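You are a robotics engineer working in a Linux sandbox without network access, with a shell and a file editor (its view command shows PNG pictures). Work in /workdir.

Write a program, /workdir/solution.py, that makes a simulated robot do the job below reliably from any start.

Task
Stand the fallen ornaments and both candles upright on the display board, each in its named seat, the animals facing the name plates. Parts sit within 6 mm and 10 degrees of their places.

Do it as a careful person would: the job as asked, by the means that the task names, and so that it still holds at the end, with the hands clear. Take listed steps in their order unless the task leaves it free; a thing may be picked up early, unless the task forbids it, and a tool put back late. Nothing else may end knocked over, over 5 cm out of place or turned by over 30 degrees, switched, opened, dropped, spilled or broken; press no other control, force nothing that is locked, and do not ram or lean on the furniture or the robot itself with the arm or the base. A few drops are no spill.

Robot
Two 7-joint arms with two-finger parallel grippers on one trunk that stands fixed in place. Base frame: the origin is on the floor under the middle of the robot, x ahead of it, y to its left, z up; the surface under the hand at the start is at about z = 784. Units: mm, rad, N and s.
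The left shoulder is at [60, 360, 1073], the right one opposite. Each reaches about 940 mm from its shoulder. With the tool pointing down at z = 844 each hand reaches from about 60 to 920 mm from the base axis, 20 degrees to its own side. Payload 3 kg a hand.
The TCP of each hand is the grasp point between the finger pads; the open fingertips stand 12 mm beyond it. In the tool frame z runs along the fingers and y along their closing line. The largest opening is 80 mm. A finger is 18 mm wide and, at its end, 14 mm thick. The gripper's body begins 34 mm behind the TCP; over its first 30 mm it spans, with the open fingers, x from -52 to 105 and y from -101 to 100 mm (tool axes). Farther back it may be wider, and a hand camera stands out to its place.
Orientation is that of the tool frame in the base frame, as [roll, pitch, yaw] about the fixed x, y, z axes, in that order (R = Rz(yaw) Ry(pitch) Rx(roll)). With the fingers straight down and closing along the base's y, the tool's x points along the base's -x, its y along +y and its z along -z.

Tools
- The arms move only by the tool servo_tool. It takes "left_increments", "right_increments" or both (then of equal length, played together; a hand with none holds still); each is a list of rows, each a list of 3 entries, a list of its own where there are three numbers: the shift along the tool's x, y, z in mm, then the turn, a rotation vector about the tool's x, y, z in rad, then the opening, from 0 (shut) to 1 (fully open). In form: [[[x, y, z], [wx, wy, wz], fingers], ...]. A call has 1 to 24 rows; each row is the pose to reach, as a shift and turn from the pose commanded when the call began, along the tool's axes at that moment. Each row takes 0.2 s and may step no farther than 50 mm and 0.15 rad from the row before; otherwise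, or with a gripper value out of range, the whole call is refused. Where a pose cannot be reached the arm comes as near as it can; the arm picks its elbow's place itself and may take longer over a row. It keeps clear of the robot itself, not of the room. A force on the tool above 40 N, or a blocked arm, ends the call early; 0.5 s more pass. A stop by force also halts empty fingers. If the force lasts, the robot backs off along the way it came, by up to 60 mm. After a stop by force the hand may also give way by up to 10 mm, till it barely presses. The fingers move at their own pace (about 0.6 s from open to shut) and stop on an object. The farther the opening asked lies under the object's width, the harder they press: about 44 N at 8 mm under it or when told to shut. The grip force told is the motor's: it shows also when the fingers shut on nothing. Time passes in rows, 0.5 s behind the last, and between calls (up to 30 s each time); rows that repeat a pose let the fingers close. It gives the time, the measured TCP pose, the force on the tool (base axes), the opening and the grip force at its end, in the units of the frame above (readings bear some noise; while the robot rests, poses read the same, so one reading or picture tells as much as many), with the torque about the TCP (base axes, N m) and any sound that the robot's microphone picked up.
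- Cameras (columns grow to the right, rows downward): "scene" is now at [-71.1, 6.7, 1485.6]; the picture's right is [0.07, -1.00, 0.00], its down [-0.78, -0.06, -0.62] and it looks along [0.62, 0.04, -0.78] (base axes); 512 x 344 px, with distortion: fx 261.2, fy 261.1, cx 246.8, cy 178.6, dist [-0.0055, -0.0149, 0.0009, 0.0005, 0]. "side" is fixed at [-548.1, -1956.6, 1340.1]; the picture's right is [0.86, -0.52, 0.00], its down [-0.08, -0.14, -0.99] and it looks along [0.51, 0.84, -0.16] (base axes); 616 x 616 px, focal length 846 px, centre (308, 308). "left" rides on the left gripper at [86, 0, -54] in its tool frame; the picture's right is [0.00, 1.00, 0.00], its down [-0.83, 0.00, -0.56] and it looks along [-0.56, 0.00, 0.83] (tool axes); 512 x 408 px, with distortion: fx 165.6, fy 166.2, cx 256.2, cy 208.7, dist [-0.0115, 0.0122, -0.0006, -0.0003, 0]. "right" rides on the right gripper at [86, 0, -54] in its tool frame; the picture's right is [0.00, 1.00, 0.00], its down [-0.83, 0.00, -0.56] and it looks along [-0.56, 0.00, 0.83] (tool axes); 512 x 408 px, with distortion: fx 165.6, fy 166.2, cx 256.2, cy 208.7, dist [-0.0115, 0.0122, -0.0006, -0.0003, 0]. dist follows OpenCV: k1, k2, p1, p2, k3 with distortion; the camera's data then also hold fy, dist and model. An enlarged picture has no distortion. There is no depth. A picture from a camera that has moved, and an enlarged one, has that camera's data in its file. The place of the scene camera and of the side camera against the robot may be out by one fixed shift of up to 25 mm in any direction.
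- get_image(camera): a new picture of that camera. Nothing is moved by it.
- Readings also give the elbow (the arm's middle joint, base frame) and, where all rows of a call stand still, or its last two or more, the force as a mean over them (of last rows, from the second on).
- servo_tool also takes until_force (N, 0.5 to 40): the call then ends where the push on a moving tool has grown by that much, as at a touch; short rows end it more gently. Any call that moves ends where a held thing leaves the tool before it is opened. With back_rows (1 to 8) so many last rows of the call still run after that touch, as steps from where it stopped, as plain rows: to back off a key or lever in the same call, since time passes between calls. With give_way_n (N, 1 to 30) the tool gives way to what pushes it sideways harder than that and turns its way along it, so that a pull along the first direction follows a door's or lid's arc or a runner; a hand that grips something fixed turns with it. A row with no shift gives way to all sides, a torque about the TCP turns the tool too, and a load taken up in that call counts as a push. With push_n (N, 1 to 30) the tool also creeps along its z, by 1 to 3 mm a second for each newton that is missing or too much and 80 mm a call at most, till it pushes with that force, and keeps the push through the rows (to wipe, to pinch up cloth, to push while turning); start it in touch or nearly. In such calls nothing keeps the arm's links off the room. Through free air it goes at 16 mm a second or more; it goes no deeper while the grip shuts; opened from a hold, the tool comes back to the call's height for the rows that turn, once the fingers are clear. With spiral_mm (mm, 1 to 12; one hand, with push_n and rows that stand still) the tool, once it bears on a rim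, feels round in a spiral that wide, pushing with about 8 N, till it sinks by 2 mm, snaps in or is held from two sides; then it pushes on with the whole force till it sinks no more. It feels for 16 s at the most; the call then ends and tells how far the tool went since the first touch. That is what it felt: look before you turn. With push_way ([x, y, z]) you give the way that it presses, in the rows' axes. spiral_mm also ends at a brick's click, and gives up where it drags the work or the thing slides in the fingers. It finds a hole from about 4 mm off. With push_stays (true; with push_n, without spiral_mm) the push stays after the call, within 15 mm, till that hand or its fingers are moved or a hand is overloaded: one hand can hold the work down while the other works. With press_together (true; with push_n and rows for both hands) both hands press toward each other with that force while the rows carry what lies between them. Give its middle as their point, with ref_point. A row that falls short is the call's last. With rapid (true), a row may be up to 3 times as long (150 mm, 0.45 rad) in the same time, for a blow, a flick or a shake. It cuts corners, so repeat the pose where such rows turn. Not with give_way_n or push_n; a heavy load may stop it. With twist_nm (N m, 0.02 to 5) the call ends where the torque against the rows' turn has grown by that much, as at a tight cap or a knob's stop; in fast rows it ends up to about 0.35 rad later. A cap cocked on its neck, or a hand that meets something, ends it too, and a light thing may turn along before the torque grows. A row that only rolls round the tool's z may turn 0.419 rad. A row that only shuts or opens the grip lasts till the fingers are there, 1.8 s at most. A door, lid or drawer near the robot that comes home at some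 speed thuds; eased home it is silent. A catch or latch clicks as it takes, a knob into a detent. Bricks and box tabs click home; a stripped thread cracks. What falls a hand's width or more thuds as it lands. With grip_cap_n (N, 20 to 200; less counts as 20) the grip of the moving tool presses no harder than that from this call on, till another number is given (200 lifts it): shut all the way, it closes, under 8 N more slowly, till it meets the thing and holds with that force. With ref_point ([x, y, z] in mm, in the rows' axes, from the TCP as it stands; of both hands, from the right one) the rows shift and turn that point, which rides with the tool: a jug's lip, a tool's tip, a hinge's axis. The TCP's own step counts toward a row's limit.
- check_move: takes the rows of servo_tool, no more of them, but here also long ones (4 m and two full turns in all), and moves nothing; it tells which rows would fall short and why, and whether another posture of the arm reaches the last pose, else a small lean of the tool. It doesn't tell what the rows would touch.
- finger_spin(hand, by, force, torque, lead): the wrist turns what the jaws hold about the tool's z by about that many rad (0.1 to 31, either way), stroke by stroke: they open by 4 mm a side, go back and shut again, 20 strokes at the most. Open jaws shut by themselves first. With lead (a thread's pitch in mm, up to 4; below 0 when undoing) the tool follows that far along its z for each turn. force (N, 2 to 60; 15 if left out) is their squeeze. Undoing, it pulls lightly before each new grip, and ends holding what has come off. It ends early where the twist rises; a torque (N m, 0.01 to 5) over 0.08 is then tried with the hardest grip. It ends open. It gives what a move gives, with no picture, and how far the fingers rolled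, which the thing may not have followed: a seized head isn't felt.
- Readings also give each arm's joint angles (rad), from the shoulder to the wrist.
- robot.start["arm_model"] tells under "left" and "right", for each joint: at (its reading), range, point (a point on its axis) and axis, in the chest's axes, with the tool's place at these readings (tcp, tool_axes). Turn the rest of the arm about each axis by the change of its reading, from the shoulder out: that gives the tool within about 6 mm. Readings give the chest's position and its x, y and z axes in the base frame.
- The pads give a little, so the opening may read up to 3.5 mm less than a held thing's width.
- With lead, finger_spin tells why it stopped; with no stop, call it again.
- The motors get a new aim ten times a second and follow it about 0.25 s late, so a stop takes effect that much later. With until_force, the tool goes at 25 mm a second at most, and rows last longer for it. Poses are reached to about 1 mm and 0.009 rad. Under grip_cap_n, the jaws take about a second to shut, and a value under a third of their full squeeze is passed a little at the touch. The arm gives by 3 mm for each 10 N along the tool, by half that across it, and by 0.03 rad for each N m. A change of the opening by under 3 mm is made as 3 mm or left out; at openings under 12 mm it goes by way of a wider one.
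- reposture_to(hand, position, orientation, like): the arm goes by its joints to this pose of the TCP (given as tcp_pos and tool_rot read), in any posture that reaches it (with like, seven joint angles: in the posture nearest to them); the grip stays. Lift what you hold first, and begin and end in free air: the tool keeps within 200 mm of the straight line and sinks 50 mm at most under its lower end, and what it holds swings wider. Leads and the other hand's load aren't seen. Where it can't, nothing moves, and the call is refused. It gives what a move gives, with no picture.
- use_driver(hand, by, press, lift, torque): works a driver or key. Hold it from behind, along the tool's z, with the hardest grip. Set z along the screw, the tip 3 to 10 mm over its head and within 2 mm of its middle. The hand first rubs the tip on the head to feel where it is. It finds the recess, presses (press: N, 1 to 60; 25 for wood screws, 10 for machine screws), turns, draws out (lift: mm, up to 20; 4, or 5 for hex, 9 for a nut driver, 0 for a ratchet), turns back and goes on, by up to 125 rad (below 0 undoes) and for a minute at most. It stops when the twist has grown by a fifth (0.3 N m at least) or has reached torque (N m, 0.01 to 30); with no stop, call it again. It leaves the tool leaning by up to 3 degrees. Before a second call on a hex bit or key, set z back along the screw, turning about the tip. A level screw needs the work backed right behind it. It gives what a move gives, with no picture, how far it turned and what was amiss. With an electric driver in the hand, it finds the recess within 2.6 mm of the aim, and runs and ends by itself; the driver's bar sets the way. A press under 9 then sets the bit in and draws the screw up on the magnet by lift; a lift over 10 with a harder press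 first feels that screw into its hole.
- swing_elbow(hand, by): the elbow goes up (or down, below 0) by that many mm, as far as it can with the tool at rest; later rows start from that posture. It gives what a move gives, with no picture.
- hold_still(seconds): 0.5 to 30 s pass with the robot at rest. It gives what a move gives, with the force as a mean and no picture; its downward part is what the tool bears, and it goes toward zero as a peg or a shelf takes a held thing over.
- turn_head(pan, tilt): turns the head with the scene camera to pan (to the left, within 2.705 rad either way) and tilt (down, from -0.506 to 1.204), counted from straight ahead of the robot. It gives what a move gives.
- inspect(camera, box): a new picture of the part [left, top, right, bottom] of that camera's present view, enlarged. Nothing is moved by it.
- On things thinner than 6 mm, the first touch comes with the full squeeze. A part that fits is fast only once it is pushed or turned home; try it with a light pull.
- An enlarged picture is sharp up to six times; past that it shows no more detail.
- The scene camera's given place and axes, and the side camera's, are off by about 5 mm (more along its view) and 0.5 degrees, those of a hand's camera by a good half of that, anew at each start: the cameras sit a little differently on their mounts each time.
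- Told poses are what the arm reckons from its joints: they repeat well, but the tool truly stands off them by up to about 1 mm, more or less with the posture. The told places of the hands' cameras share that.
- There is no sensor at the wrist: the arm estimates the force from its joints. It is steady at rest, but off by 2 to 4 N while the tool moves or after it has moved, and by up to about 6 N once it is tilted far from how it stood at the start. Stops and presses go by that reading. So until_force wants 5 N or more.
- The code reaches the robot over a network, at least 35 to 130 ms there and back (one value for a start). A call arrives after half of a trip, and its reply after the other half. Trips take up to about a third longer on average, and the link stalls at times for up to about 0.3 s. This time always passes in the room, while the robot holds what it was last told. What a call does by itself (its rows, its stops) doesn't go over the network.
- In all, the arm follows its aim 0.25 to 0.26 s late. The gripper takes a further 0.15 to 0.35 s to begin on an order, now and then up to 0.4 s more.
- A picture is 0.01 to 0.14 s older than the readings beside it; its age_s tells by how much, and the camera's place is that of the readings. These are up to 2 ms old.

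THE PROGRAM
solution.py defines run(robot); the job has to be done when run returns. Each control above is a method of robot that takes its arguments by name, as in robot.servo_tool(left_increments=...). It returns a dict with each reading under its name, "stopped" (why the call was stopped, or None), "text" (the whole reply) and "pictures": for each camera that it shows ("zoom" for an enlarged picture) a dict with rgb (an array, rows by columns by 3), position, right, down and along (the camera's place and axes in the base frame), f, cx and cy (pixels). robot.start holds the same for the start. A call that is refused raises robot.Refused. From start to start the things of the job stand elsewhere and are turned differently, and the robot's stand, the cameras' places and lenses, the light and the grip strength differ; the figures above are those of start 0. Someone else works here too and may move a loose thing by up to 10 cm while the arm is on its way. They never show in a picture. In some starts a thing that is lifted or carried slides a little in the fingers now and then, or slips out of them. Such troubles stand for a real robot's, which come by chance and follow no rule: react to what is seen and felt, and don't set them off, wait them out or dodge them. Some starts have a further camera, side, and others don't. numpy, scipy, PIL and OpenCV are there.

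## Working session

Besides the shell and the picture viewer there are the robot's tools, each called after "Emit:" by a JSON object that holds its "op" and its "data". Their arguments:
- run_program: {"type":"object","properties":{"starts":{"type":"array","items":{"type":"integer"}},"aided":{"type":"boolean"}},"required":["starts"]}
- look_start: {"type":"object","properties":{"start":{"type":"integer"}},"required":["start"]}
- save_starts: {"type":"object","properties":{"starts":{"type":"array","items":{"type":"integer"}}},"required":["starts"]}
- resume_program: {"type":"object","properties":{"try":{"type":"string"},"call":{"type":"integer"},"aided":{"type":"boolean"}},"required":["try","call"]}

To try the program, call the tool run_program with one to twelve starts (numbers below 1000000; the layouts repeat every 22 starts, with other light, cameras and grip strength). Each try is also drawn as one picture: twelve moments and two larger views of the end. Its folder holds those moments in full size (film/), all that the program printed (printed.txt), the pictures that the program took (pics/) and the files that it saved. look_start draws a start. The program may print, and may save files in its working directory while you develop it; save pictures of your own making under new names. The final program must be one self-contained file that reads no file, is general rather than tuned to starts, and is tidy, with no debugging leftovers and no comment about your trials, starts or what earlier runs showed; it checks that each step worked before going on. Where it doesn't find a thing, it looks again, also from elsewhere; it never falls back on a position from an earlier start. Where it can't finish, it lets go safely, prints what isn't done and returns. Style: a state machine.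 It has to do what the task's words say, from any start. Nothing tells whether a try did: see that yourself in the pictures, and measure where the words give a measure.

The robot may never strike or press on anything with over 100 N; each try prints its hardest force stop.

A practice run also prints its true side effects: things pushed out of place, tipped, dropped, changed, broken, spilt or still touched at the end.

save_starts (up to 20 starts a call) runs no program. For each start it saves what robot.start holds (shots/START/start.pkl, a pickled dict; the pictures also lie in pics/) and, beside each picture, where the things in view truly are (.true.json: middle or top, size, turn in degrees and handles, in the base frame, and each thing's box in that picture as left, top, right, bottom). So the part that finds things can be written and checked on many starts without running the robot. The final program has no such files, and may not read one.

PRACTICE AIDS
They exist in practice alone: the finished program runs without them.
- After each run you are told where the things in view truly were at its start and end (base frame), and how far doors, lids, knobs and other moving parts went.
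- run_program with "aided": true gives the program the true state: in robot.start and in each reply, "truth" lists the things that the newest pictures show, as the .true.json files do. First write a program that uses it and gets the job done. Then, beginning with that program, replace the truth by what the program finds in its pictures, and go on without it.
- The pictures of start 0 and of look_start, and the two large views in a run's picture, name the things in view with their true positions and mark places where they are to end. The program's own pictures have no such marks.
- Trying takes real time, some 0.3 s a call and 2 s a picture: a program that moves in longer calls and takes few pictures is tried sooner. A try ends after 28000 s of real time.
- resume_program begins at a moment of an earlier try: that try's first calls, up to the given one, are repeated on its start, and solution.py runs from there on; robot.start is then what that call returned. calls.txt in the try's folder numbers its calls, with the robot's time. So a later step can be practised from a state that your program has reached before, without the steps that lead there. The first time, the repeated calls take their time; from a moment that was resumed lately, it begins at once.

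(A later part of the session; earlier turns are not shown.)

View /workdir/start0/pics/000_right.png

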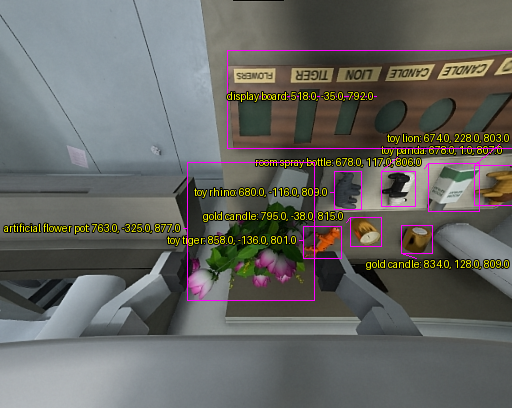

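```bash
cd /workdir && ls -la src dev tools && wc -l src/*.py && cat tools/build.sh tools/run.sh && cat src/10_geometry.py src/30_arm.py
```

```text
dev:
total 80
drwxr-xr-x  2 agent agent 4096 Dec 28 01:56 .
drwxr-xr-x 11 agent agent 4096 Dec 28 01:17 ..
-rw-r--r--  1 agent agent 3120 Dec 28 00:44 base.py
-rw-r--r--  1 agent agent 1459 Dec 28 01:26 collect.py
-rw-r--r--  1 agent agent  621 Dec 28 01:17 common.py
-rw-r--r--  1 agent agent  831 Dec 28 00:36 e1.py
-rw-r--r--  1 agent agent 1010 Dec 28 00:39 e2.py
-rw-r--r--  1 agent agent 1315 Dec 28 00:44 e3.py
-rw-r--r--  1 agent agent 1765 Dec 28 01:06 e4.py
-rw-r--r--  1 agent agent 2024 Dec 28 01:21 e5.py
-rw-r--r--  1 agent agent  964 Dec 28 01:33 e6.py
-rw-r--r--  1 agent agent 1325 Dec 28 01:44 e7.py
-rw-r--r--  1 agent agent  752 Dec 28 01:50 ev1.py
-rw-r--r--  1 agent agent 3096 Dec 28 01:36 f1.py
-rw-r--r--  1 agent agent 1635 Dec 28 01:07 fake.py
-rw-r--r--  1 agent agent 2744 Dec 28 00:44 kin.py
-rw-r--r--  1 agent agent 1184 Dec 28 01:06 minicell.py
-rw-r--r--  1 agent agent 2840 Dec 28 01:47 offline.py
-rw-r--r--  1 agent agent 1968 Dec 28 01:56 plan0.py
-rw-r--r--  1 agent agent 1315 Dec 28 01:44 record.py

src:
total 120
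drwxr-xr-x  2 agent agent  4096 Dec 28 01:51 .
drwxr-xr-x 11 agent agent  4096 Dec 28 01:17 ..
-rw-r--r--  1 agent agent  5277 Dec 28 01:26 10_geometry.py
-rw-r--r--  1 agent agent  8219 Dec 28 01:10 30_arm.py
-rw-r--r--  1 agent agent 14119 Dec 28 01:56 35_shapes.py
-rw-r--r--  1 agent agent  2196 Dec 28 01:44 36_room.py
-rw-r--r--  1 agent agent  9074 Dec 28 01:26 40_hand.py
-rw-r--r--  1 agent agent  7934 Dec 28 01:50 50_camera.py
-rw-r--r--  1 agent agent  5172 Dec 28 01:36 52_board.py
-rw-r--r--  1 agent agent  9397 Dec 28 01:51 54_finder.py
-rw-r--r--  1 agent agent  3057 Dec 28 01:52 60_cell.py
-rw-r--r--  1 agent agent  3660 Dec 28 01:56 62_reach.py
-rw-r--r--  1 agent agent  3715 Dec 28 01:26 64_survey.py
-rw-r--r--  1 agent agent  7442 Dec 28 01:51 66_search.py
-rw-r--r--  1 agent agent 11342 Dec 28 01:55 70_plans.py

tools:
total 2316
drwxr-xr-x  2 agent agent    4096 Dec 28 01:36 .
drwxr-xr-x 11 agent agent    4096 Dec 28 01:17 ..
-rw-r--r--  1 agent agent    3423 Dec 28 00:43 ba.py
-rwxr-xr-x  1 agent agent     226 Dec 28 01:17 build.sh
-rw-r--r--  1 agent agent    1712 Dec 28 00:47 cam.py
-rw-r--r--  1 agent agent    3155 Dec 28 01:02 carve.py
-rw-r--r--  1 agent agent    6357 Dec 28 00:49 fitlib.py
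-rw-r--r--  1 agent agent 2273888 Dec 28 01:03 flowers.npy
-rw-r--r--  1 agent agent     902 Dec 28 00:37 grid.py
-rw-r--r--  1 agent agent     325 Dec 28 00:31 mont.py
-rw-r--r--  1 agent agent    2025 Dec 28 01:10 poses0.pkl
-rw-r--r--  1 agent agent   10054 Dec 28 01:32 poses1.pkl
-rw-r--r--  1 agent agent    4337 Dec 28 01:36 recal.pkl
-rw-r--r--  1 agent agent    1493 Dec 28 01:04 rests.py
-rwxr-xr-x  1 agent agent     279 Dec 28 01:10 run.sh
-rw-r--r--  1 agent agent    1998 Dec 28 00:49 shapes0.py
-rw-r--r--  1 agent agent    5187 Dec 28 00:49 shapes1.pkl
-rw-r--r--  1 agent agent     645 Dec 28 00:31 summ.py
-rw-r--r--  1 agent agent    1095 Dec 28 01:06 t1.py
  147 src/10_geometry.py
  155 src/30_arm.py
  237 src/35_shapes.py
   41 src/36_room.py
  188 src/40_hand.py
  152 src/50_camera.py
   94 src/52_board.py
  162 src/54_finder.py
   76 src/60_cell.py
   66 src/62_reach.py
   75 src/64_survey.py
  143 src/66_search.py
  210 src/70_plans.py
 1746 total
#!/bin/bash
# usage: tools/build.sh [dev files] : solution.py from the modules and optional dev files
cat /workdir/src/*.py "$@" > /workdir/solution.py; python3 -m py_compile /workdir/solution.py && wc -l /workdir/solution.py
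#!/bin/bash
# usage: tools/run.sh script.py args : runs the script after all modules and the offline helpers
f=$1; shift; cat /workdir/src/*.py /workdir/dev/offline.py /workdir/dev/fake.py $f > /tmp/all_$$.py; OMP_NUM_THREADS=1 OPENBLAS_NUM_THREADS=1 python3 /tmp/all_$$.py "$@"
import functools
import itertools
import math

import cv2
import numpy as np
from scipy import ndimage
from scipy.sparse.csgraph import dijkstra
from scipy.spatial.distance import cdist
from scipy.spatial.transform import Rotation


class Trouble(Exception):
    """A step did not work; the state machine recovers and looks again."""


# ------------------------------------------------------------------ geometry

DEG = math.pi / 180
X, Y, Z = np.eye(3)
HANDS = ("left", "right")


def unit(v):
    v = np.asarray(v, float)
    return v / np.linalg.norm(v, axis=-1, keepdims=True)


def turn(axis, degrees):
    return Rotation.from_rotvec(np.asarray(axis, float) * degrees * DEG).as_matrix()


def rotvec(matrix):
    return Rotation.from_matrix(matrix).as_rotvec()


def pose(rotation=None, position=(0, 0, 0)):
    result = np.eye(4)
    if rotation is not None:
        result[:3, :3] = rotation
    result[:3, 3] = position
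    return result


def inverse(frame):
    return np.linalg.inv(frame)


def apply(frames, points):
    """Points (n, 3) or one point through one frame or a stack of frames."""
    points = np.asarray(points, float)
    moved = np.atleast_2d(points) @ np.swapaxes(frames[..., :3, :3], -1, -2) + frames[..., None, :3, 3]
    return moved[..., 0, :] if points.ndim == 1 else moved


def shifted(frame, shift):
    """The frame moved along the base axes."""
    return pose(None, shift) @ frame


def backed(tool, distance):
    """The tool drawn back along its fingers."""
    return tool @ pose(None, (0, 0, -distance))


def twist(change):
    """A small motion from a shift and a rotation vector."""
    return pose(Rotation.from_rotvec(change[3:]).as_matrix(), change[:3])


def difference(a, b, at=(0, 0, 0)):
    """Distance in mm (of the point 'at') and angle in degrees between two frames."""
    angle = np.linalg.norm(rotvec(a[:3, :3].T @ b[:3, :3])) / DEG
    return float(np.linalg.norm(apply(a, at) - apply(b, at))), float(angle)


def tool_pose(position, approach, closing):
    z = unit(approach)
    y = unit(closing - z * np.dot(closing, z))
    return pose(np.column_stack([np.cross(y, z), y, z]), position)


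def looking(eye, target):
    """A frame at the eye whose z points at the target."""
    sight = unit(target - eye)
    return tool_pose(eye, sight, np.eye(3)[np.abs(sight).argmin()])


def hanging(position, yaw=0, lean=0):
    """The tool pointing down, turned about the vertical and leant toward its camera."""
    return pose(turn(Z, yaw) @ turn(Y, 180 - lean), position)


class Boxes:
    """Oriented boxes, each given as (frame, lower corner, upper corner)."""

    def __init__(self, boxes):
        self.boxes = [(frame, np.array(low, float), np.array(high, float)) for frame, low, high in boxes]
        self.axes = np.hstack([frame[:3, :3] for frame, _, _ in self.boxes])
        self.offset = np.hstack([apply(frame, (low + high) / 2) @ frame[:3, :3] for frame, low, high in self.boxes])
        self.half = np.array([(high - low) / 2 for _, low, high in self.boxes])

    def distance(self, points):
        """Signed distance of each point to the nearest box."""
        out = np.abs(points @ self.axes - self.offset).reshape(points.shape[:-1] + self.half.shape) - self.half
        deepest = np.maximum(np.maximum(out[..., 0], out[..., 1]), out[..., 2])
        out = np.maximum(out, 0)
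        return (np.sqrt(np.einsum("...i,...i->...", out, out)) + np.minimum(deepest, 0)).min(-1)

    def cut(self, eye, points, grow):
        """Whether a box, grown a little, lies between the eye and each point."""
        start = (eye @ self.axes - self.offset).reshape(self.half.shape)
        way = ((points - eye) @ self.axes).reshape((-1,) + self.half.shape)
        way[way == 0] = 1e-9
        middle, spread = -start / way, (self.half + grow) / np.abs(way)
        enter, leave = (middle - spread).max(2), (middle + spread).min(2)
        return ((enter < leave) & (enter > 0) & (enter < 1.02)).any(1)

    def edge_points(self, spacing):
        points = []
        for frame, low, high in self.boxes:
            counts = np.ceil((high - low) / spacing).astype(int) + 1
            grid = np.array(list(itertools.product(*map(np.linspace, low, high, counts))))
            points.append(apply(frame, grid[((grid == low) | (grid == high)).sum(1) >= 2]))
        return np.vstack(points)

    def moved(self, frame):
        return [(frame @ own, low, high) for own, low, high in self.boxes]


def move_balls(frames, balls):
    centres = apply(frames, balls[:, :3])
    return np.concatenate([centres, np.broadcast_to(balls[:, 3:], centres.shape[:-1] + (1,))], -1)


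def screened(eye, points, balls):
    """Whether a ball lies between the eye and each point."""
    centres, ranges = balls[:, :3] - eye, np.linalg.norm(points - eye, axis=1, keepdims=True)
    along = ((points - eye) / ranges) @ centres.T
    return (((centres ** 2).sum(1) - along ** 2 < (balls[:, 3] + 1) ** 2) & (along > 0) & (along < ranges)).any(1)


def ball_gaps(moving, fixed):
    """Least gap between each set of moving balls (n, k, 4) and the fixed balls (m, 4)."""
    flat = moving.reshape(-1, 4)
    gaps = (cdist(flat[:, :3], fixed[:, :3]) - fixed[:, 3]).min(1) - flat[:, 3]
    return gaps.reshape(moving.shape[:2]).min(1)


# ------------------------------------------------------- the robot's own body

OPENING = 80.0
PAD_MIDDLE = 3.0
WRIST_BALLS = np.array([(0, 0, -135, 46), (0, 0, -175, 46), (0, 0, -210, 47), (42, 55, -140, 30),
                        (42, -55, -140, 30), (0, 80, -120, 16), (0, -80, -120, 16)], float)


class Gripper:
    """The hand's outline in its tool frame, for one opening."""

    known = {}

    def __init__(self, opening):
        half, same = opening / 2, np.eye(4)
        fingers = [(side, low, high) for side in (same, pose(turn(Z, 180))) for low, high in (
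            ((-9, half, -7), (9, half + 14, 12)),
            ((-10, half + 3, -15), (10, half + 20, -7)),
            ((-10.5, half + 3, -34), (10.5, half + 26.5, -15)))]
        palm = [(same, (-20, -101, -46), (20, 101, -34))]
        body = [(same, (-25, -102, -114), (25, 102, -46)),
                (same, (-53, -16, -84), (-25, 16, -41)),
                (pose(turn(Y, -34), (90.5, 0, -64.5)), (-12.5, -16, -16), (12.5, 16, 16)),
                (pose(turn(Y, -21), (52, 0, -82)), (-30, -7, -7), (30, 7, 7))]
        self.in_view = Boxes(fingers + palm)
        self.boxes = Boxes(fingers + palm + body)
        self.points = np.pad(self.boxes.edge_points(26), ((0, 0), (0, 1)))
        self.fine_points = np.pad(self.boxes.edge_points(6), ((0, 0), (0, 1)))

    @classmethod
    def at(cls, opening):
        opening = round(float(np.clip(opening, 0, OPENING)))
        if opening not in cls.known:
            cls.known[opening] = cls(opening)
        return cls.known[opening]


class Obstacles:
    """Boxes and balls that a hand, its arm and its load have to keep clear of."""

    def __init__(self, boxes, balls):
        self.boxes = Boxes(boxes)
        self.balls = np.vstack(list(balls) + [[(0, 0, -1e4, 0)]])

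    def near(self, balls, reach=60):
        centres, radii = balls[..., :3].reshape(-1, 3), balls[..., 3:].reshape(-1, 1)
        low, high = (centres - radii).min(0) - reach, (centres + radii).max(0) + reach
        inside = ((self.balls[:, :3] + self.balls[:, 3:] > low) & (self.balls[:, :3] - self.balls[:, 3:] < high)).all(1)
        inside[-1] = True
        return self.balls[inside]

    def ball_gap(self, balls):
        """Clearance of each set of balls (n, k, 4)."""
        to_boxes = (self.boxes.distance(balls[..., :3]) - balls[..., 3]).min(1)
        return np.minimum(to_boxes, ball_gaps(balls, self.near(balls)))

    def hand_gap(self, tools, opening):
        """Clearance of the gripper and its wrist at each tool pose (n, 4, 4)."""
        gripper = Gripper.at(opening)
        points = move_balls(tools, gripper.points)
        near = self.near(points)
        to_balls = (gripper.boxes.distance(apply(inverse(tools), near[:, :3])) - near[:, 3]).min(1)
        to_boxes = self.boxes.distance(points[..., :3]).min(1)
        return np.minimum(np.minimum(to_balls, to_boxes), self.ball_gap(move_balls(tools, WRIST_BALLS)))


class Arm:
    """Kinematics and rough outline of one arm, from the robot's arm model."""

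    REST = np.array([0, -0.3, 0, 2.2, 0, 1.2, -0.4])
    STIFFNESS = np.array([0.05, 0.1, 0.6, 0, 0.1, 0, 0.02])

    def __init__(self, model, chest):
        self.at = np.array(model["at"])
        self.low, self.high = np.array(model["range"]).T
        self.points = apply(chest, model["point"])
        self.axes = unit(model["axis"]) @ chest[:3, :3].T
        self.tool = chest @ pose(Rotation.from_matrix(np.array(model["tool_axes"]).T).as_matrix(), model["tcp"])
        self.cross = np.array([np.cross(np.eye(3), axis) for axis in self.axes])
        self.shoulder = self.points[1]
        self.column = np.array([(*(self.shoulder - Z * drop), radius)
                                for drop, radius in ((0, 125), (110, 70), (190, 75), (270, 100))])
        upper, elbow, wrist = self.points[2], self.points[3], self.points[4]
        back = self.axes[4] * np.sign(self.axes[4] @ (elbow - wrist))
        inward = -self.axes[5] * np.sign(self.shoulder[1])
        balls = [(2, self.shoulder + (upper - self.shoulder) * t, 66) for t in (0.45, 0.75)]
        balls += [(3, elbow + self.axes[3] * side, 62) for side in (-50, 50)]
        balls += [(4, wrist + back * along + inward * side, radius) for along, side, radius in (
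            (330, 0, 62), (270, 0, 60), (215, 15, 60), (165, 60, 50), (115, 82, 44), (65, 88, 46),
            (0, 78, 55), (0, 30, 56), (0, 0, 54))]
        self.link = np.array([link for link, _, _ in balls])
        self.balls = np.array([(*centre, radius) for _, centre, radius in balls])

    def links(self, joints):
        """Motion of each link from the model's posture: (n, 7, 4, 4) for joints (n, 7)."""
        angle = (joints - self.at)[..., None, None]
        steps = np.zeros(joints.shape + (4, 4))
        steps[..., :3, :3] = np.eye(3) + np.sin(angle) * self.cross + (1 - np.cos(angle)) * (self.cross @ self.cross)
        steps[..., :3, 3] = self.points - np.einsum("nkij,kj->nki", steps[..., :3, :3], self.points)
        steps[..., 3, 3] = 1
        for k in range(1, 7):
            steps[:, k] = steps[:, k - 1] @ steps[:, k]
        return steps

    def outline(self, joints):
        """Tool poses and the balls of the links."""
        links = self.links(joints)
        own = links[:, self.link]
        balls = np.tile(self.balls, (len(joints), 1, 1))
        balls[..., :3] = np.einsum("nkij,kj->nki", own[..., :3, :3], self.balls[:, :3]) + own[..., :3, 3]
        return links[:, 6] @ self.tool, balls

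    def refine(self, tools, joints, rounds, relax):
        """Damped least squares from the given joints; returns the joints and which of them arrived."""
        joints = joints.copy()
        for k in range(rounds):
            links = self.links(joints)
            now = links[:, 6] @ self.tool
            error = np.hstack([(tools[:, :3, 3] - now[:, :3, 3]) / 300,
                               rotvec(tools[:, :3, :3] @ np.swapaxes(now[:, :3, :3], 1, 2))])
            axes = np.einsum("nkij,kj->nki", links[..., :3, :3], self.axes)
            points = np.einsum("nkij,kj->nki", links[..., :3, :3], self.points) + links[..., :3, 3]
            jacobian = np.concatenate([np.cross(axes, now[:, None, :3, 3] - points) / 300, axes], 2)
            pull = np.zeros_like(joints)
            if relax and k < rounds - 6:
                pull = 0.6 * self.STIFFNESS * (self.REST - joints)
                pull += np.maximum(0, self.low + 0.4 - joints) - np.maximum(0, joints - self.high + 0.4)
            rest = error - np.einsum("nki,nk->ni", jacobian, pull)
            solved = np.linalg.solve(np.swapaxes(jacobian, 1, 2) @ jacobian + 1e-3 * np.eye(6), rest[..., None])
            step = pull + (jacobian @ solved)[..., 0]
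            step *= np.minimum(1, 0.5 / np.maximum(np.abs(step).max(1, keepdims=True), 1e-9))
            joints = np.clip(joints + step, self.low + 0.08, self.high - 0.08)
        return joints, np.linalg.norm(error, axis=1) < 0.003

    def postures(self, tools):
        """Several postures for each tool pose (n, k, 7) and their costs (n, k), infinite where there is none."""
        seeds = np.array([(0, 0.1, 0, 2.0, q5, 1.2, q7) for q5 in (-1.2, 1.2) for q7 in (-2.6, -0.8, 1.0)])
        seeds = np.tile(seeds, (len(tools), 1, 1))
        wrist = apply(tools, (0, 0, -200)) - self.shoulder
        seeds[..., 0] = np.arctan2(wrist[:, 1], wrist[:, 0])[:, None] * self.axes[0, 2]
        joints, found = self.refine(np.repeat(tools, seeds.shape[1], 0), seeds.reshape(-1, 7), 32, True)
        return joints.reshape(seeds.shape), np.where(found, self.awkwardness(joints), np.inf).reshape(seeds.shape[:2])

    def awkwardness(self, joints):
        slack = np.minimum(joints - self.low, self.high - joints)
        stretched = np.maximum(0, 0.9 - joints[..., 3])
        return ((self.STIFFNESS * (joints - self.REST) ** 2).sum(-1)
                + 20 * (np.maximum(0, 0.4 - slack) ** 2).sum(-1) + 20 * stretched ** 2)

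    def follow(self, joints, tools):
        """Joints along a run of tool poses, or None where the arm cannot follow."""
        path, found = self.refine(tools, np.tile(joints, (len(tools), 1)), 14, False)
        return path if found.all() else None
```

```bash
cd /workdir && cat src/35_shapes.py src/36_room.py src/40_hand.py
```

```text
# ------------------------------------------------------- the things of the job

ONE, PAIR, ROUND, SQUARE = range(4)
ALL_ROUND, HALF_ROUND = range(0, 360, 10), range(0, 181, 10)
SIDE_RESTS = ((0, 0), (88, 0), (-88, 0), (113, -4), (-113, -4), (180, -6), (0, 40))


class Grasp:
    """A tool pose in a thing's own frame, with the width that the fingers meet there and what using it costs."""

    def __init__(self, tool, width, cost=0.0):
        self.tool, self.width, self.cost = tool, width, cost
        self.opening = min(OPENING, 2 * math.ceil((width + 9) / 2))
        self.lean = math.acos(np.clip(-tool[2, 2], -1, 1)) / DEG

    def headroom(self):
        """How far the hand stays above the ground when the thing stands upright."""
        balls = move_balls(self.tool, np.vstack([Gripper.at(self.opening).points, WRIST_BALLS]))
        return (balls[:, 2] - balls[:, 3]).min()


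class Shape:
    """A thing's form. Each part is the hull of some spheres (x, y, z, radius) and has one colour.

    The origin is the middle of the footprint, z is up and x is where an animal looks. Rests are the
    (roll, pitch) at which it can lie; the sign is the colour that it is spotted by. A grip is a point,
    a closing line, the angles about that line to come from, and a cost. A disc (z, radius, up or down)
    is a pale round face.
    """

    def __init__(self, parts, sign, rests, grips, folds=1, foliage=(), discs=()):
        self.sign, self.grips, self.folds, self.leafy = sign, grips, folds, bool(foliage)
        self.rests = [turn(Y, pitch) @ turn(X, roll) for roll, pitch in rests]
        self.discs = discs
        self.foliage = np.array(foliage, float).reshape(-1, 4)
        self.parts, balls = [], [self.foliage]
        for colour, kind, spheres in parts:
            spheres = np.array(spheres, float)
            if kind in (ONE, PAIR):
                for side in (1, -1)[:1 + kind]:
                    self.parts.append((colour, spheres * (1, side, 1, 1)))
                    balls += [self.strung(a, b) for a, b in itertools.combinations_with_replacement(self.parts[-1][1], 2)]
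            else:
                self.parts.append((colour, np.vstack([self.ring(sphere, kind, 32 if kind == ROUND else 4) for sphere in spheres])))
                balls.append(self.packed(spheres[0], spheres[-1], kind))
        self.spheres = np.vstack([spheres for _, spheres in self.parts])
        self.balls = np.unique(np.vstack(balls).round(2), axis=0)
        low, high = (self.spheres[:, :3] - self.spheres[:, 3:]).min(0), (self.spheres[:, :3] + self.spheres[:, 3:]).max(0)
        self.centre, self.radius, self.height = (low + high) / 2, np.linalg.norm(high - low) / 2, high[2]
        self.least_width = (high - low).min()
        marked = np.vstack([self.foliage] + [spheres for colour, spheres in self.parts if colour == sign])
        self.sign_centre = np.average(marked[:, :3], 0, marked[:, 3] ** 2)

    @staticmethod
    def strung(a, b):
        return np.linspace(a, b, 1 + math.ceil(np.linalg.norm((a - b)[:3]) / max(5, 0.8 * min(a[3], b[3]))))

    @staticmethod
    def ring(sphere, kind, count):
        angles = (np.arange(count) / count + 1 / 8) * 2 * math.pi
        around = np.column_stack([np.cos(angles), np.sin(angles)])
        if kind == SQUARE:
            around /= np.abs(around).max(1, keepdims=True)
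        return np.hstack([around * sphere[0], np.tile(sphere[2:], (count, 1))])

    def packed(self, bottom, top, kind, radius=7.0):
        """Balls that line the walls of a round or square part."""
        bottom, top = [np.array([x + r - radius, 0, z + end * (r - radius), radius])
                       for (x, _, z, r), end in ((bottom, -1), (top, 1))]
        if top[2] < bottom[2]:
            return np.zeros((0, 4))
        layers = np.linspace(bottom, top, 2 + int((top[2] - bottom[2]) / 12))
        return np.vstack([self.ring(layer, kind, 8 if top[0] < 13 else 16) for layer in layers])

    def silhouettes(self, local, count):
        """Each part's silhouette for an eye that sees the thing at this pose: corners and supporting lines."""
        angles = np.arange(count) * 2 * math.pi / count
        ways = np.column_stack([np.cos(angles), np.sin(angles)])
        centres, radii = apply(local, self.spheres[:, :3]), self.spheres[:, 3:]
        along, depth = centres[:, :2] @ ways.T, np.maximum(centres[:, 2:], radii + 1)
        reach = (along * depth + radii * np.sqrt(along ** 2 + depth ** 2 - radii ** 2)) / (depth ** 2 - radii ** 2)
        ends = np.cumsum([0] + [len(spheres) for _, spheres in self.parts])
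        outermost = np.array([first + reach[first:end].argmax(0) for first, end in zip(ends, ends[1:])])
        lines = reach[outermost, np.arange(count)]
        normals = unit(np.dstack([np.broadcast_to(ways, lines.shape + (2,)), -lines]))
        return centres[outermost] + normals * radii[outermost], lines, ways

    def outline(self, frame, eye, spacing=1.5):
        """Points on the outline as seen from the eye, their outward normals and the part that each belongs to."""
        sight = looking(eye, apply(frame, self.centre))
        corners, lines, ways = self.silhouettes(inverse(sight) @ frame, 48)
        sides = (np.roll(corners, -1, 1) - corners).reshape(-1, 3)
        normals = np.cross(sides, unit(corners.reshape(-1, 3)))
        lengths = np.linalg.norm(normals, axis=1)
        ends = np.cumsum(lengths)
        stations = np.arange(spacing / 2, ends[-1], spacing)
        side = np.searchsorted(ends, stations)
        points = corners.reshape(-1, 3)[side] + sides[side] * (1 - (ends[side] - stations) / lengths[side])[:, None]
        part = side // len(ways)
        outside = (((points[:, :2] / points[:, 2:]) @ ways.T)[:, None] - lines).max(2) * points[:, 2:]
        outside[np.arange(len(points)), part] = 1
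        free = outside.min(1) > 0.05
        pieces = [(apply(sight, points[free]), unit(normals[side[free]]) @ sight[:3, :3].T, part[free])]
        for rim in self.disc_rims(frame, eye):
            across = unit(np.cross(np.roll(rim, -1, 0) - np.roll(rim, 1, 0), rim - eye))
            pieces.append((rim, across, np.full(len(rim), len(self.parts))))
        return [np.concatenate(column) for column in zip(*pieces)]

    def disc_rims(self, frame, eye):
        """The rims of the discs that face the eye."""
        own = apply(inverse(frame), eye)
        return [apply(frame, self.ring((radius, 0, z, 0), ROUND, 48)[:, :3])
                for z, radius, facing in self.discs if unit(own - Z * z)[2] * facing > 0.2]

    def lowest(self, frame):
        """Height of the lowest point, foliage aside."""
        return float((apply(frame, self.spheres[:, :3])[:, 2] - self.spheres[:, 3]).min())

    def resting(self, rotation, place):
        """The pose with this rotation that has its centre over a place on the ground."""
        frame = pose(rotation, np.asarray(place, float) - rotation @ self.centre)
        return shifted(frame, Z * (place[2] - self.lowest(frame)))

    def variants(self, frame):
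        """All poses that cannot be told from this one."""
        count = 1 if self.leafy else self.folds
        if self.discs and abs(frame[2, 2]) < 0.7:
            frame = tool_pose(frame[:3, 3], frame[:3, 2], Z)
        return np.array([frame @ pose(turn(Z, 360 * k / count)) for k in range(count)])

    def grasps(self):
        """All ways to grip along the grips that keep the hand clear of the thing."""
        found = []
        for point, closing, angles, cost in self.grips:
            across = unit(np.cross(closing, np.cross(-Z if abs(closing[2]) < 0.7 else Y, closing)))
            for angle, flip, shallow in itertools.product(angles, (1, -1), (0, 3.5)):
                tool = backed(tool_pose(point, turn(closing, angle) @ across, closing * flip), PAD_MIDDLE + shallow)
                balls = move_balls(inverse(tool), self.balls)
                outside = np.maximum(np.abs(balls[:, [0, 2]] - (0, PAD_MIDDLE)) - 9, 0)
                bulge = balls[:, 3] ** 2 - (outside ** 2).sum(1)
                sides, bulge = balls[bulge > 0, 1], np.sqrt(bulge[bulge > 0])
                if not len(sides):
                    continue
                low, high = (sides - bulge).min(), (sides + bulge).max()
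                grasp = Grasp(tool @ pose(None, Y * (low + high) / 2), high - low, cost + shallow / 20)
                balls[:, 1] -= (low + high) / 2
                swept = np.vstack([balls + (0, 0, back, 0) for back in (0, 8, 16, 28)])
                slack = (Gripper.at(grasp.opening).boxes.distance(swept[:, :3]) - swept[:, 3]).min()
                pinched = (Gripper.at(grasp.width + 1).boxes.distance(balls[:, :3]) - balls[:, 3]).min()
                if slack > 1.5 and pinched > -0.5 and abs(low + high) < 10:
                    grasp.cost += max(0, 4 - slack) / 3
                    found.append(grasp)
        return found


def animal_grips(hip, waist, shoulder, height):
    """By the flanks, or from back to belly between the legs."""
    flanks = [((x, 0, height), Y, ALL_ROUND, abs(x - waist) / 60) for x in np.linspace(hip, shoulder, 5)]
    return flanks + [((waist, 0, height), turn(X, roll) @ Z, ALL_ROUND, abs(roll) / 100) for roll in range(-40, 41, 10)]


def pot_grips():
    """From each of the four sides, almost level, under the leaves."""
    return [(turn(Z, yaw) @ (-19.5, 0, z), turn(Z, yaw) @ Y, (-90, -84, -78), (62 - z) / 100)
            for yaw in range(0, 360, 90) for z in (24, 30, 40, 62)]


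SHAPES = {
    "lion": Shape([
        ("ochre", ONE, [(-19.5, 0, 37.3, 10.8), (17.1, 0, 38.1, 13.6), (-27.7, 0, 39.8, 4.0)]),
        ("brown", ONE, [(31.0, 0, 45.4, 15.6)]),
        ("ochre", ONE, [(43.1, 0, 46.5, 9.1), (53.3, 0, 42.3, 4.8)]),
        ("ochre", PAIR, [(-21.4, 9.9, 29.1, 5.4), (-21.0, 9.8, 4.4, 4.0)]),
        ("ochre", PAIR, [(21.1, 9.6, 30.0, 5.4), (21.1, 9.4, 4.4, 4.0)]),
        ("ochre", ONE, [(-30.4, 0, 42.3, 1.5), (-41.4, 0, 21.8, 2.5)])],
        "ochre", SIDE_RESTS, animal_grips(-23, 0, 8, 36)),
    "panda": Shape([
        ("white", ONE, [(-15.3, 0, 35.0, 15.4), (7.4, 0, 35.9, 16.2)]),
        ("black", ONE, [(19.5, 0, 35.4, 16.8)]),
        ("white", ONE, [(42.0, 0, 40.4, 12.9), (52.5, 0, 37.3, 6.3), (37.2, 0, 40.0, 11.0)]),
        ("black", PAIR, [(41.8, 8.1, 53.1, 3.3)]),
        ("black", PAIR, [(-18.8, 9.4, 23.9, 6.8), (-19.2, 9.4, 6.0, 5.4)]),
        ("black", PAIR, [(19.7, 9.6, 28.0, 7.5), (19.3, 9.6, 6.0, 5.4)]),
        ("black", ONE, [(-10.8, 0, 28.2, 9.8), (13.2, 0, 28.2, 9.7)])],
        "black", SIDE_RESTS, animal_grips(-21, 0, 24, 35)),
    "rhino": Shape([
        ("slate", ONE, [(-17.2, 0, 36.9, 16.2), (19.1, 0, 37.1, 17.3)]),
        ("slate", ONE, [(31.8, 0, 36.5, 12.6), (54.1, 0, 28.8, 7.4)]),
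        ("slate", ONE, [(56.8, 0, 34.9, 3.4), (62.8, 0, 48.7, 0.9)]),
        ("slate", PAIR, [(36.2, 6.5, 50.7, 1.8)]),
        ("slate", PAIR, [(-19.9, 11.0, 30.6, 8.5), (-20.1, 11.1, 6.3, 5.8)]),
        ("slate", PAIR, [(19.9, 10.9, 31.0, 8.6), (20.0, 11.1, 6.3, 5.8)]),
        ("slate", ONE, [(-33.1, 0, 42.2, 2.0), (-37.2, 0, 28.3, 1.8)])],
        "slate", SIDE_RESTS, animal_grips(-23, 0, 23, 35)),
    "tiger": Shape([
        ("orange", ONE, [(-28.3, 0, 40.2, 12.5), (13.8, 0, 37.4, 14.0)]),
        ("orange", PAIR, [(19.5, 5.1, 50.6, 6.9), (18.8, 9.0, 33.0, 7.0)]),
        ("orange", ONE, [(28.6, 0, 38.5, 13.5), (45.5, 0, 40.7, 10.3)]),
        ("orange", ONE, [(53.3, 0, 41.4, 13.4), (65.8, 0, 35.2, 6.2)]),
        ("orange", PAIR, [(45.4, 12.2, 56.3, 3.4), (48.0, 8.0, 50.0, 3.6)]),
        ("orange", PAIR, [(18.5, 9.0, 32.9, 6.7), (23.1, 8.8, 5.0, 3.7)]),
        ("orange", PAIR, [(23.5, 8.6, 4.0, 4.0), (28.1, 8.3, 3.0, 2.8)]),
        ("orange", ONE, [(-29.3, 7.6, 38.0, 8.9), (-22.5, 9.3, 21.1, 5.8)]),
        ("orange", ONE, [(-23.1, 10.0, 20.9, 4.5), (-30.1, 9.5, 13.9, 3.5), (-29.6, 10.2, 4.0, 4.0)]),
        ("orange", ONE, [(-29.2, 9.9, 4.0, 4.0), (-22.9, 9.5, 3.4, 3.4)]),
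        ("orange", ONE, [(-29.9, -8.2, 37.9, 10.4), (-26.5, -9.6, 22.7, 5.5)]),
        ("orange", ONE, [(-26.6, -9.8, 22.2, 4.4), (-35.9, -10.7, 13.9, 3.3), (-34.6, -10.0, 3.9, 3.9)]),
        ("orange", ONE, [(-34.5, -9.7, 4.1, 4.1), (-28.0, -10.1, 3.4, 3.2)]),
        ("orange", ONE, [(-40.2, 0, 44.9, 2.8), (-47.3, 0, 38.2, 2.7)]),
        ("orange", ONE, [(-47.2, 0, 38.0, 2.4), (-53.9, 0, 18.3, 2.4)]),
        ("orange", ONE, [(-53.5, 0, 17.7, 2.1), (-64.7, 0, 13.2, 2.2)])],
        "orange", SIDE_RESTS, animal_grips(-30, -3, 23, 38)),
    "candle": Shape(
        [("gold", ROUND, [(21.5, 0, 2.5, 2.5), (24.7, 0, 61.2, 0.5)])],
        "gold", ((0, 0), (-88, 0), (180, 0)),
        [((0, 0, z), X, HALF_ROUND, abs(z - 33) / 40) for z in (31, 40, 47)] + [((0, 0, 31), Z, (0,), 1.0)],
        folds=12, discs=((0, 15.3, -1), (61.7, 23.4, 1))),
    "spray": Shape([
        ("green", SQUARE, [(15.9, 0, 1.5, 1.5), (16.1, 0, 28.0, 1.5)]),
        ("white", SQUARE, [(16.1, 0, 30.0, 1.5), (16.1, 0, 79.2, 1.5)]),
        ("grey", ROUND, [(10.9, 0, 82.0, 1.2), (10.1, 0, 105.8, 2.0)])],
        "green", ((0, 0), (90, 0)),
        [((0, 0, z), X, HALF_ROUND, abs(z - 46) / 60) for z in (46, 60, 73)], folds=4),
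    "flowers": Shape(
        [("white", SQUARE, [(24.0, 0, 3.0, 3.0), (33.2, 0, 78.0, 3.0)])],
        "leaf", ((0, 0), (0, 84)), pot_grips(), folds=4,
        foliage=[(-49, -10, 95, 14), (-2, -36, 98, 18), (10, 0, 114, 33), (-86, -4, 131, 36), (-41, 16, 135, 51),
                 (-34, 64, 138, 29), (-86, -56, 142, 24), (-142, -36, 150, 20), (-34, -88, 154, 27), (-30, -4, 162, 63),
                 (-96, 12, 168, 48), (-2, -36, 182, 50), (-90, -72, 194, 36), (-106, -136, 198, 27), (-58, -100, 210, 42),
                 (-58, 48, 210, 40), (-16, -114, 222, 42), (-22, 0, 226, 74), (-86, -160, 234, 23), (-134, -144, 240, 36),
                 (-46, -12, 238, 58), (18, -60, 242, 39), (18, 84, 262, 23), (-76, -128, 270, 30), (2, -44, 270, 56),
                 (10, -120, 274, 21), (-18, -32, 282, 49), (26, -76, 298, 40), (34, 62, 302, 32), (18, 0, 294, 44)]),
}


# ---------------------------------------------- the board and the room round it
# Places are in the board's frame: origin in the middle of its top, x away from the name plates.

TABLE_HEIGHT = 784.0
BOARD_HALF = np.array([65.0, 340.0])
BOARD_THICKNESS = 17.0
POCKET_DEPTH, FELT_DEPTH = 6.0, 3.2
PLATE_X, PLATE_Z, PLATE_HALF = -51.8, 1.0, np.array([9.5, 34.6])
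SEAT_X = 11.1
TABLE_TOP = (((-340, -380), (417, 385)), ((-340, 0), (-20, 520)))
FURNITURE = (
    ((-333, -369, -800), (417, 1200, -BOARD_THICKNESS)),                      # table
    ((*-BOARD_HALF, -BOARD_THICKNESS), (*BOARD_HALF, 0)),                     # board
    ((409, -1500, -800), (700, 1500, 1500)),                                  # wall
    ((-28, 377, -20), (417, 513, 1500)),                                      # pillar
    ((-90, 505, -20), (417, 1200, 1500)),                                     # other people's things
    ((200, -1500, -800), (417, -480, 1500)))                                  # dresser and curtain
BEHIND_BOARD = ((70, -480, -20), (417, 385, 205))
FRESHENER = Shape.strung(np.array([0, 0, 20, 46]), np.array([0, 0, 185, 46]))
ROBOT_STAND = ((-400, -500, 0), (170, 500, 742))                              # in the base frame


class Seat:
    def __init__(self, name, y, length, width):
        self.name, self.centre, self.half = name, np.array([SEAT_X, y, 0.0]), np.array([length, width]) / 2
        self.round = name == "candle"

    def poses(self, board):
        """The ways in which its thing may stand in it; an animal has one, facing the name plate."""
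        folds = SHAPES[self.name].folds
        return np.array([board @ pose(turn(Z, 180 + 360 * k / folds), self.centre - Z * POCKET_DEPTH) for k in range(folds)])


SEATS = [Seat("spray", 291.1, 38.9, 38.9), Seat("panda", 207.7, 54.9, 36.4), Seat("rhino", 124.3, 57.9, 39.4),
         Seat("candle", 40.8, 53.4, 53.4), Seat("candle", -42.7, 53.4, 53.4), Seat("lion", -124.2, 57.4, 31.4),
         Seat("tiger", -201.8, 88.4, 33.4), Seat("flowers", -297.6, 59.9, 59.9)]

# The pot comes last, because its flowers overhang the seats beside it.
ORDER = ("panda", "rhino", "lion", "spray", "candle", "candle", "tiger", "flowers")


# -------------------------------------------------------------------- motion

TRAVEL_MARGIN = 22.0
TOUCH_N = 7.0
GRIP_N = 35.0


class Hand:
    """One arm with its gripper: readings, planned travel and guarded straight moves."""

    def __init__(self, cell, name):
        start = cell.robot.start
        self.cell, self.name = cell, name
        self.arm = Arm(start["arm_model"][name], pose(np.array(start["chest axes"]).T, start["chest position"]))
        self.fingers = min(1.0, start[name + "_width"] / OPENING)
        self.load = None
        self.load_pose = None
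        self.random = np.random.default_rng(0)
        joints, costs = self.arm.postures(hanging((310, math.copysign(420, self.arm.shoulder[1]), 1080))[None])
        self.home = joints[0, costs[0].argmin()]

    def reading(self, key):
        return self.cell.readings[f"{self.name}_{key}"]

    @property
    def tool(self):
        return pose(Rotation.from_euler("xyz", self.reading("tool_rot")).as_matrix(), self.reading("tcp_pos"))

    @property
    def joints(self):
        return np.array(self.reading("joint angles"))

    @property
    def width(self):
        return self.reading("width")

    @property
    def other(self):
        return self.cell.hands[HANDS[1 - HANDS.index(self.name)]]

    def load_balls(self):
        return move_balls(self.load_pose, self.load.shape.balls) if self.load else None

    def solid(self, joints=None, opening=None, gripper=True):
        """Boxes and balls of this arm, as an obstacle to the other one."""
        tools, links = self.arm.outline((self.joints if joints is None else joints)[None])
        balls = [links[0], self.arm.column, move_balls(tools[0], WRIST_BALLS)]
        if not gripper:
            return [], balls
        if self.load:
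            balls.append(move_balls(tools[0], self.load_balls()))
        return Gripper.at(self.width if opening is None else opening).boxes.moved(tools[0]), balls

    def gap(self, joints, obstacles, opening, load=None):
        """Clearance of the whole arm and of a load (balls in the tool frame) at each posture."""
        tools, links = self.arm.outline(joints)
        gap = np.minimum(obstacles.hand_gap(tools, opening), obstacles.ball_gap(links))
        gap = np.minimum(gap, ball_gaps(move_balls(tools, Gripper.at(opening).points[::3]), self.arm.column))
        if load is not None:
            load = move_balls(tools, load)
            own = [ball_gaps(one[None], np.vstack([arm[:-4], self.arm.column]))[0] for one, arm in zip(load, links)]
            gap = np.minimum(gap, np.minimum(obstacles.ball_gap(load), own))
        return gap

    def way_free(self, a, b, obstacles, margin):
        joints = np.linspace(a, b, int(np.abs(b - a).max() / 0.045) + 2)
        load = self.load_balls()
        return all(self.gap(part, obstacles, self.width, load).min() >= margin
                   for part in (joints[2::5], joints) if len(part))

    def detours(self, start, goal, count, spread):
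        """Postures that put the tool above or beside its straight way."""
        mix = np.clip(self.random.uniform(-0.2, 1.2, (count, 1)), 0, 1)
        joints = start + (goal - start) * mix + self.random.normal(0, spread, (count, 7))
        tools = self.arm.outline(np.vstack([start, goal, joints]))[0]
        offsets = self.random.uniform((-200, -120, 0), (80, 120, 300), (count, 3)) * self.random.random((count, 1)) ** 0.7
        tools[2:, :3, 3] = tools[0, :3, 3] + (tools[1, :3, 3] - tools[0, :3, 3]) * mix + offsets
        joints, found = self.arm.refine(tools[2:], joints, 12, False)
        return joints[found]

    def find_way(self, goal, obstacles):
        """Postures to pass on a clear way to the goal: a lazily checked road map."""
        start, load = self.joints, self.load_balls()
        ends = self.gap(np.array([start, goal]), obstacles, self.width, load)
        margin = min(TRAVEL_MARGIN, ends.min() - 0.25 * abs(ends.min()) - 1)
        if self.way_free(start, goal, obstacles, margin):
            return [goal]
        for count, spread in ((50, 0.05), (120, 0.25), (240, 0.6)):
            nodes = np.vstack([start, goal, self.detours(start, goal, count, spread)])
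            gaps = self.gap(nodes, obstacles, self.width, load)
            usable = (gaps > margin + 3) | (np.arange(len(nodes)) < 2)
            nodes, toll = nodes[usable], np.maximum(0, 50 - gaps[usable]) / 100
            height = self.arm.outline(nodes)[0][:, 2, 3]
            toll += (height - height.min()) / (250 if self.load else 1000)
            length = cdist(*[nodes * (1.5, 1.5, 1, 1.2, 0.7, 0.7, 0.4)] * 2) + 0.2 + (toll[:, None] + toll[None]) / 2
            checked = set()
            for _ in range(3 * count):
                total, before = dijkstra(length, indices=0, return_predecessors=True)
                if not np.isfinite(total[1]):
                    break
                way = [1]
                while way[0] != 0:
                    way.insert(0, before[way[0]])
                for a, b in zip(way, way[1:]):
                    if (a, b) not in checked and not self.way_free(nodes[a], nodes[b], obstacles, margin):
                        length[a, b] = length[b, a] = 0
                        break
                    checked.add((a, b))
                else:
                    return list(nodes[way[1:]])
        raise Trouble(f"no clear way for the {self.name} hand")

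    def hops(self, a, b):
        """Splits a way in joint space until the tool stays near the straight line of each piece."""
        places = self.arm.outline(np.linspace(a, b, 11))[0][:, :3, 3]
        astray = np.linalg.norm(places - np.linspace(places[0], places[-1], 11), axis=1).max()
        if astray < 130 and places[:, 2].min() > places[[0, -1], 2].min() - 30:
            return [b]
        return self.hops(a, (a + b) / 2) + self.hops((a + b) / 2, b)

    def travel(self, goal, tool=None, obstacles=None):
        """Goes through free air to a posture."""
        way = [self.joints] + self.find_way(goal, obstacles or self.cell.obstacles(self))
        stops = [hop for a, b in zip(way, way[1:]) for hop in self.hops(a, b)]
        tools = self.arm.outline(np.array(stops))[0]
        if tool is not None:
            tools[-1] = tool
        for joints, target in zip(stops, tools):
            reply = self.cell.call("reposture_to", hand=self.name, position=target[:3, 3].tolist(), like=joints.tolist(),
                                   orientation=Rotation.from_matrix(target[:3, :3]).as_euler("xyz").tolist())
            self.check(reply)
            if difference(self.tool, target)[0] > 8:
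                raise Trouble(f"the {self.name} hand did not arrive")

    def park(self):
        if np.abs(self.joints - self.home).max() > 0.15:
            self.travel(self.home)

    def check(self, reply):
        if self.load and self.width < 0.5 * self.load.shape.least_width:
            raise Trouble(f"the {self.load.name} slipped out of the {self.name} hand")
        if reply["stopped"]:
            raise Trouble(reply["stopped"])

    def line(self, target, step=25.0, touch=None):
        """Moves straight to the target. With touch (N) it ends at a touch, and then returns True."""
        options = {"until_force": touch} if touch else {}
        while True:
            change = inverse(self.tool) @ target
            shift, spin = change[:3, 3], rotvec(change[:3, :3])
            count = max(1, math.ceil(max(np.linalg.norm(shift) / step, np.linalg.norm(spin) / 0.1)))
            rows = [[(shift * k / count).tolist(), (spin * k / count).tolist(), self.fingers]
                    for k in range(1, min(count, 24) + 1)]
            reply = self.cell.call("servo_tool", **{self.name + "_increments": rows}, **options)
            if touch and "as much as was asked" in (reply["stopped"] or ""):
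                self.check({"stopped": None})
                return True
            self.check(reply)
            if count <= 24:
                break
        distance, angle = difference(self.tool, target)
        if distance > 6 or angle > 3:
            raise Trouble(f"the {self.name} hand fell short")
        return False

    def settle(self, target):
        """Moves straight to the target and takes out the error that remains."""
        for _ in range(3):
            distance, angle = difference(self.tool, target)
            if distance < 0.35 and angle < 0.25:
                break
            self.line(target)

    def open(self, opening):
        self.fingers = float(np.clip(opening / OPENING, 0, 1))
        for _ in range(3):
            if abs(self.width - self.fingers * OPENING) > 2:
                self.cell.call("servo_tool", **{self.name + "_increments": [[[0, 0, 0], [0, 0, 0], self.fingers]]})

    def shut(self):
        self.fingers = 0.0
        for _ in range(3):
            self.cell.call("servo_tool", grip_cap_n=GRIP_N, **{self.name + "_increments": [[[0, 0, 0], [0, 0, 0], 0.0]]})
            if self.reading("gripper_force") > 0.5 * GRIP_N:
                break
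        return self.width
```

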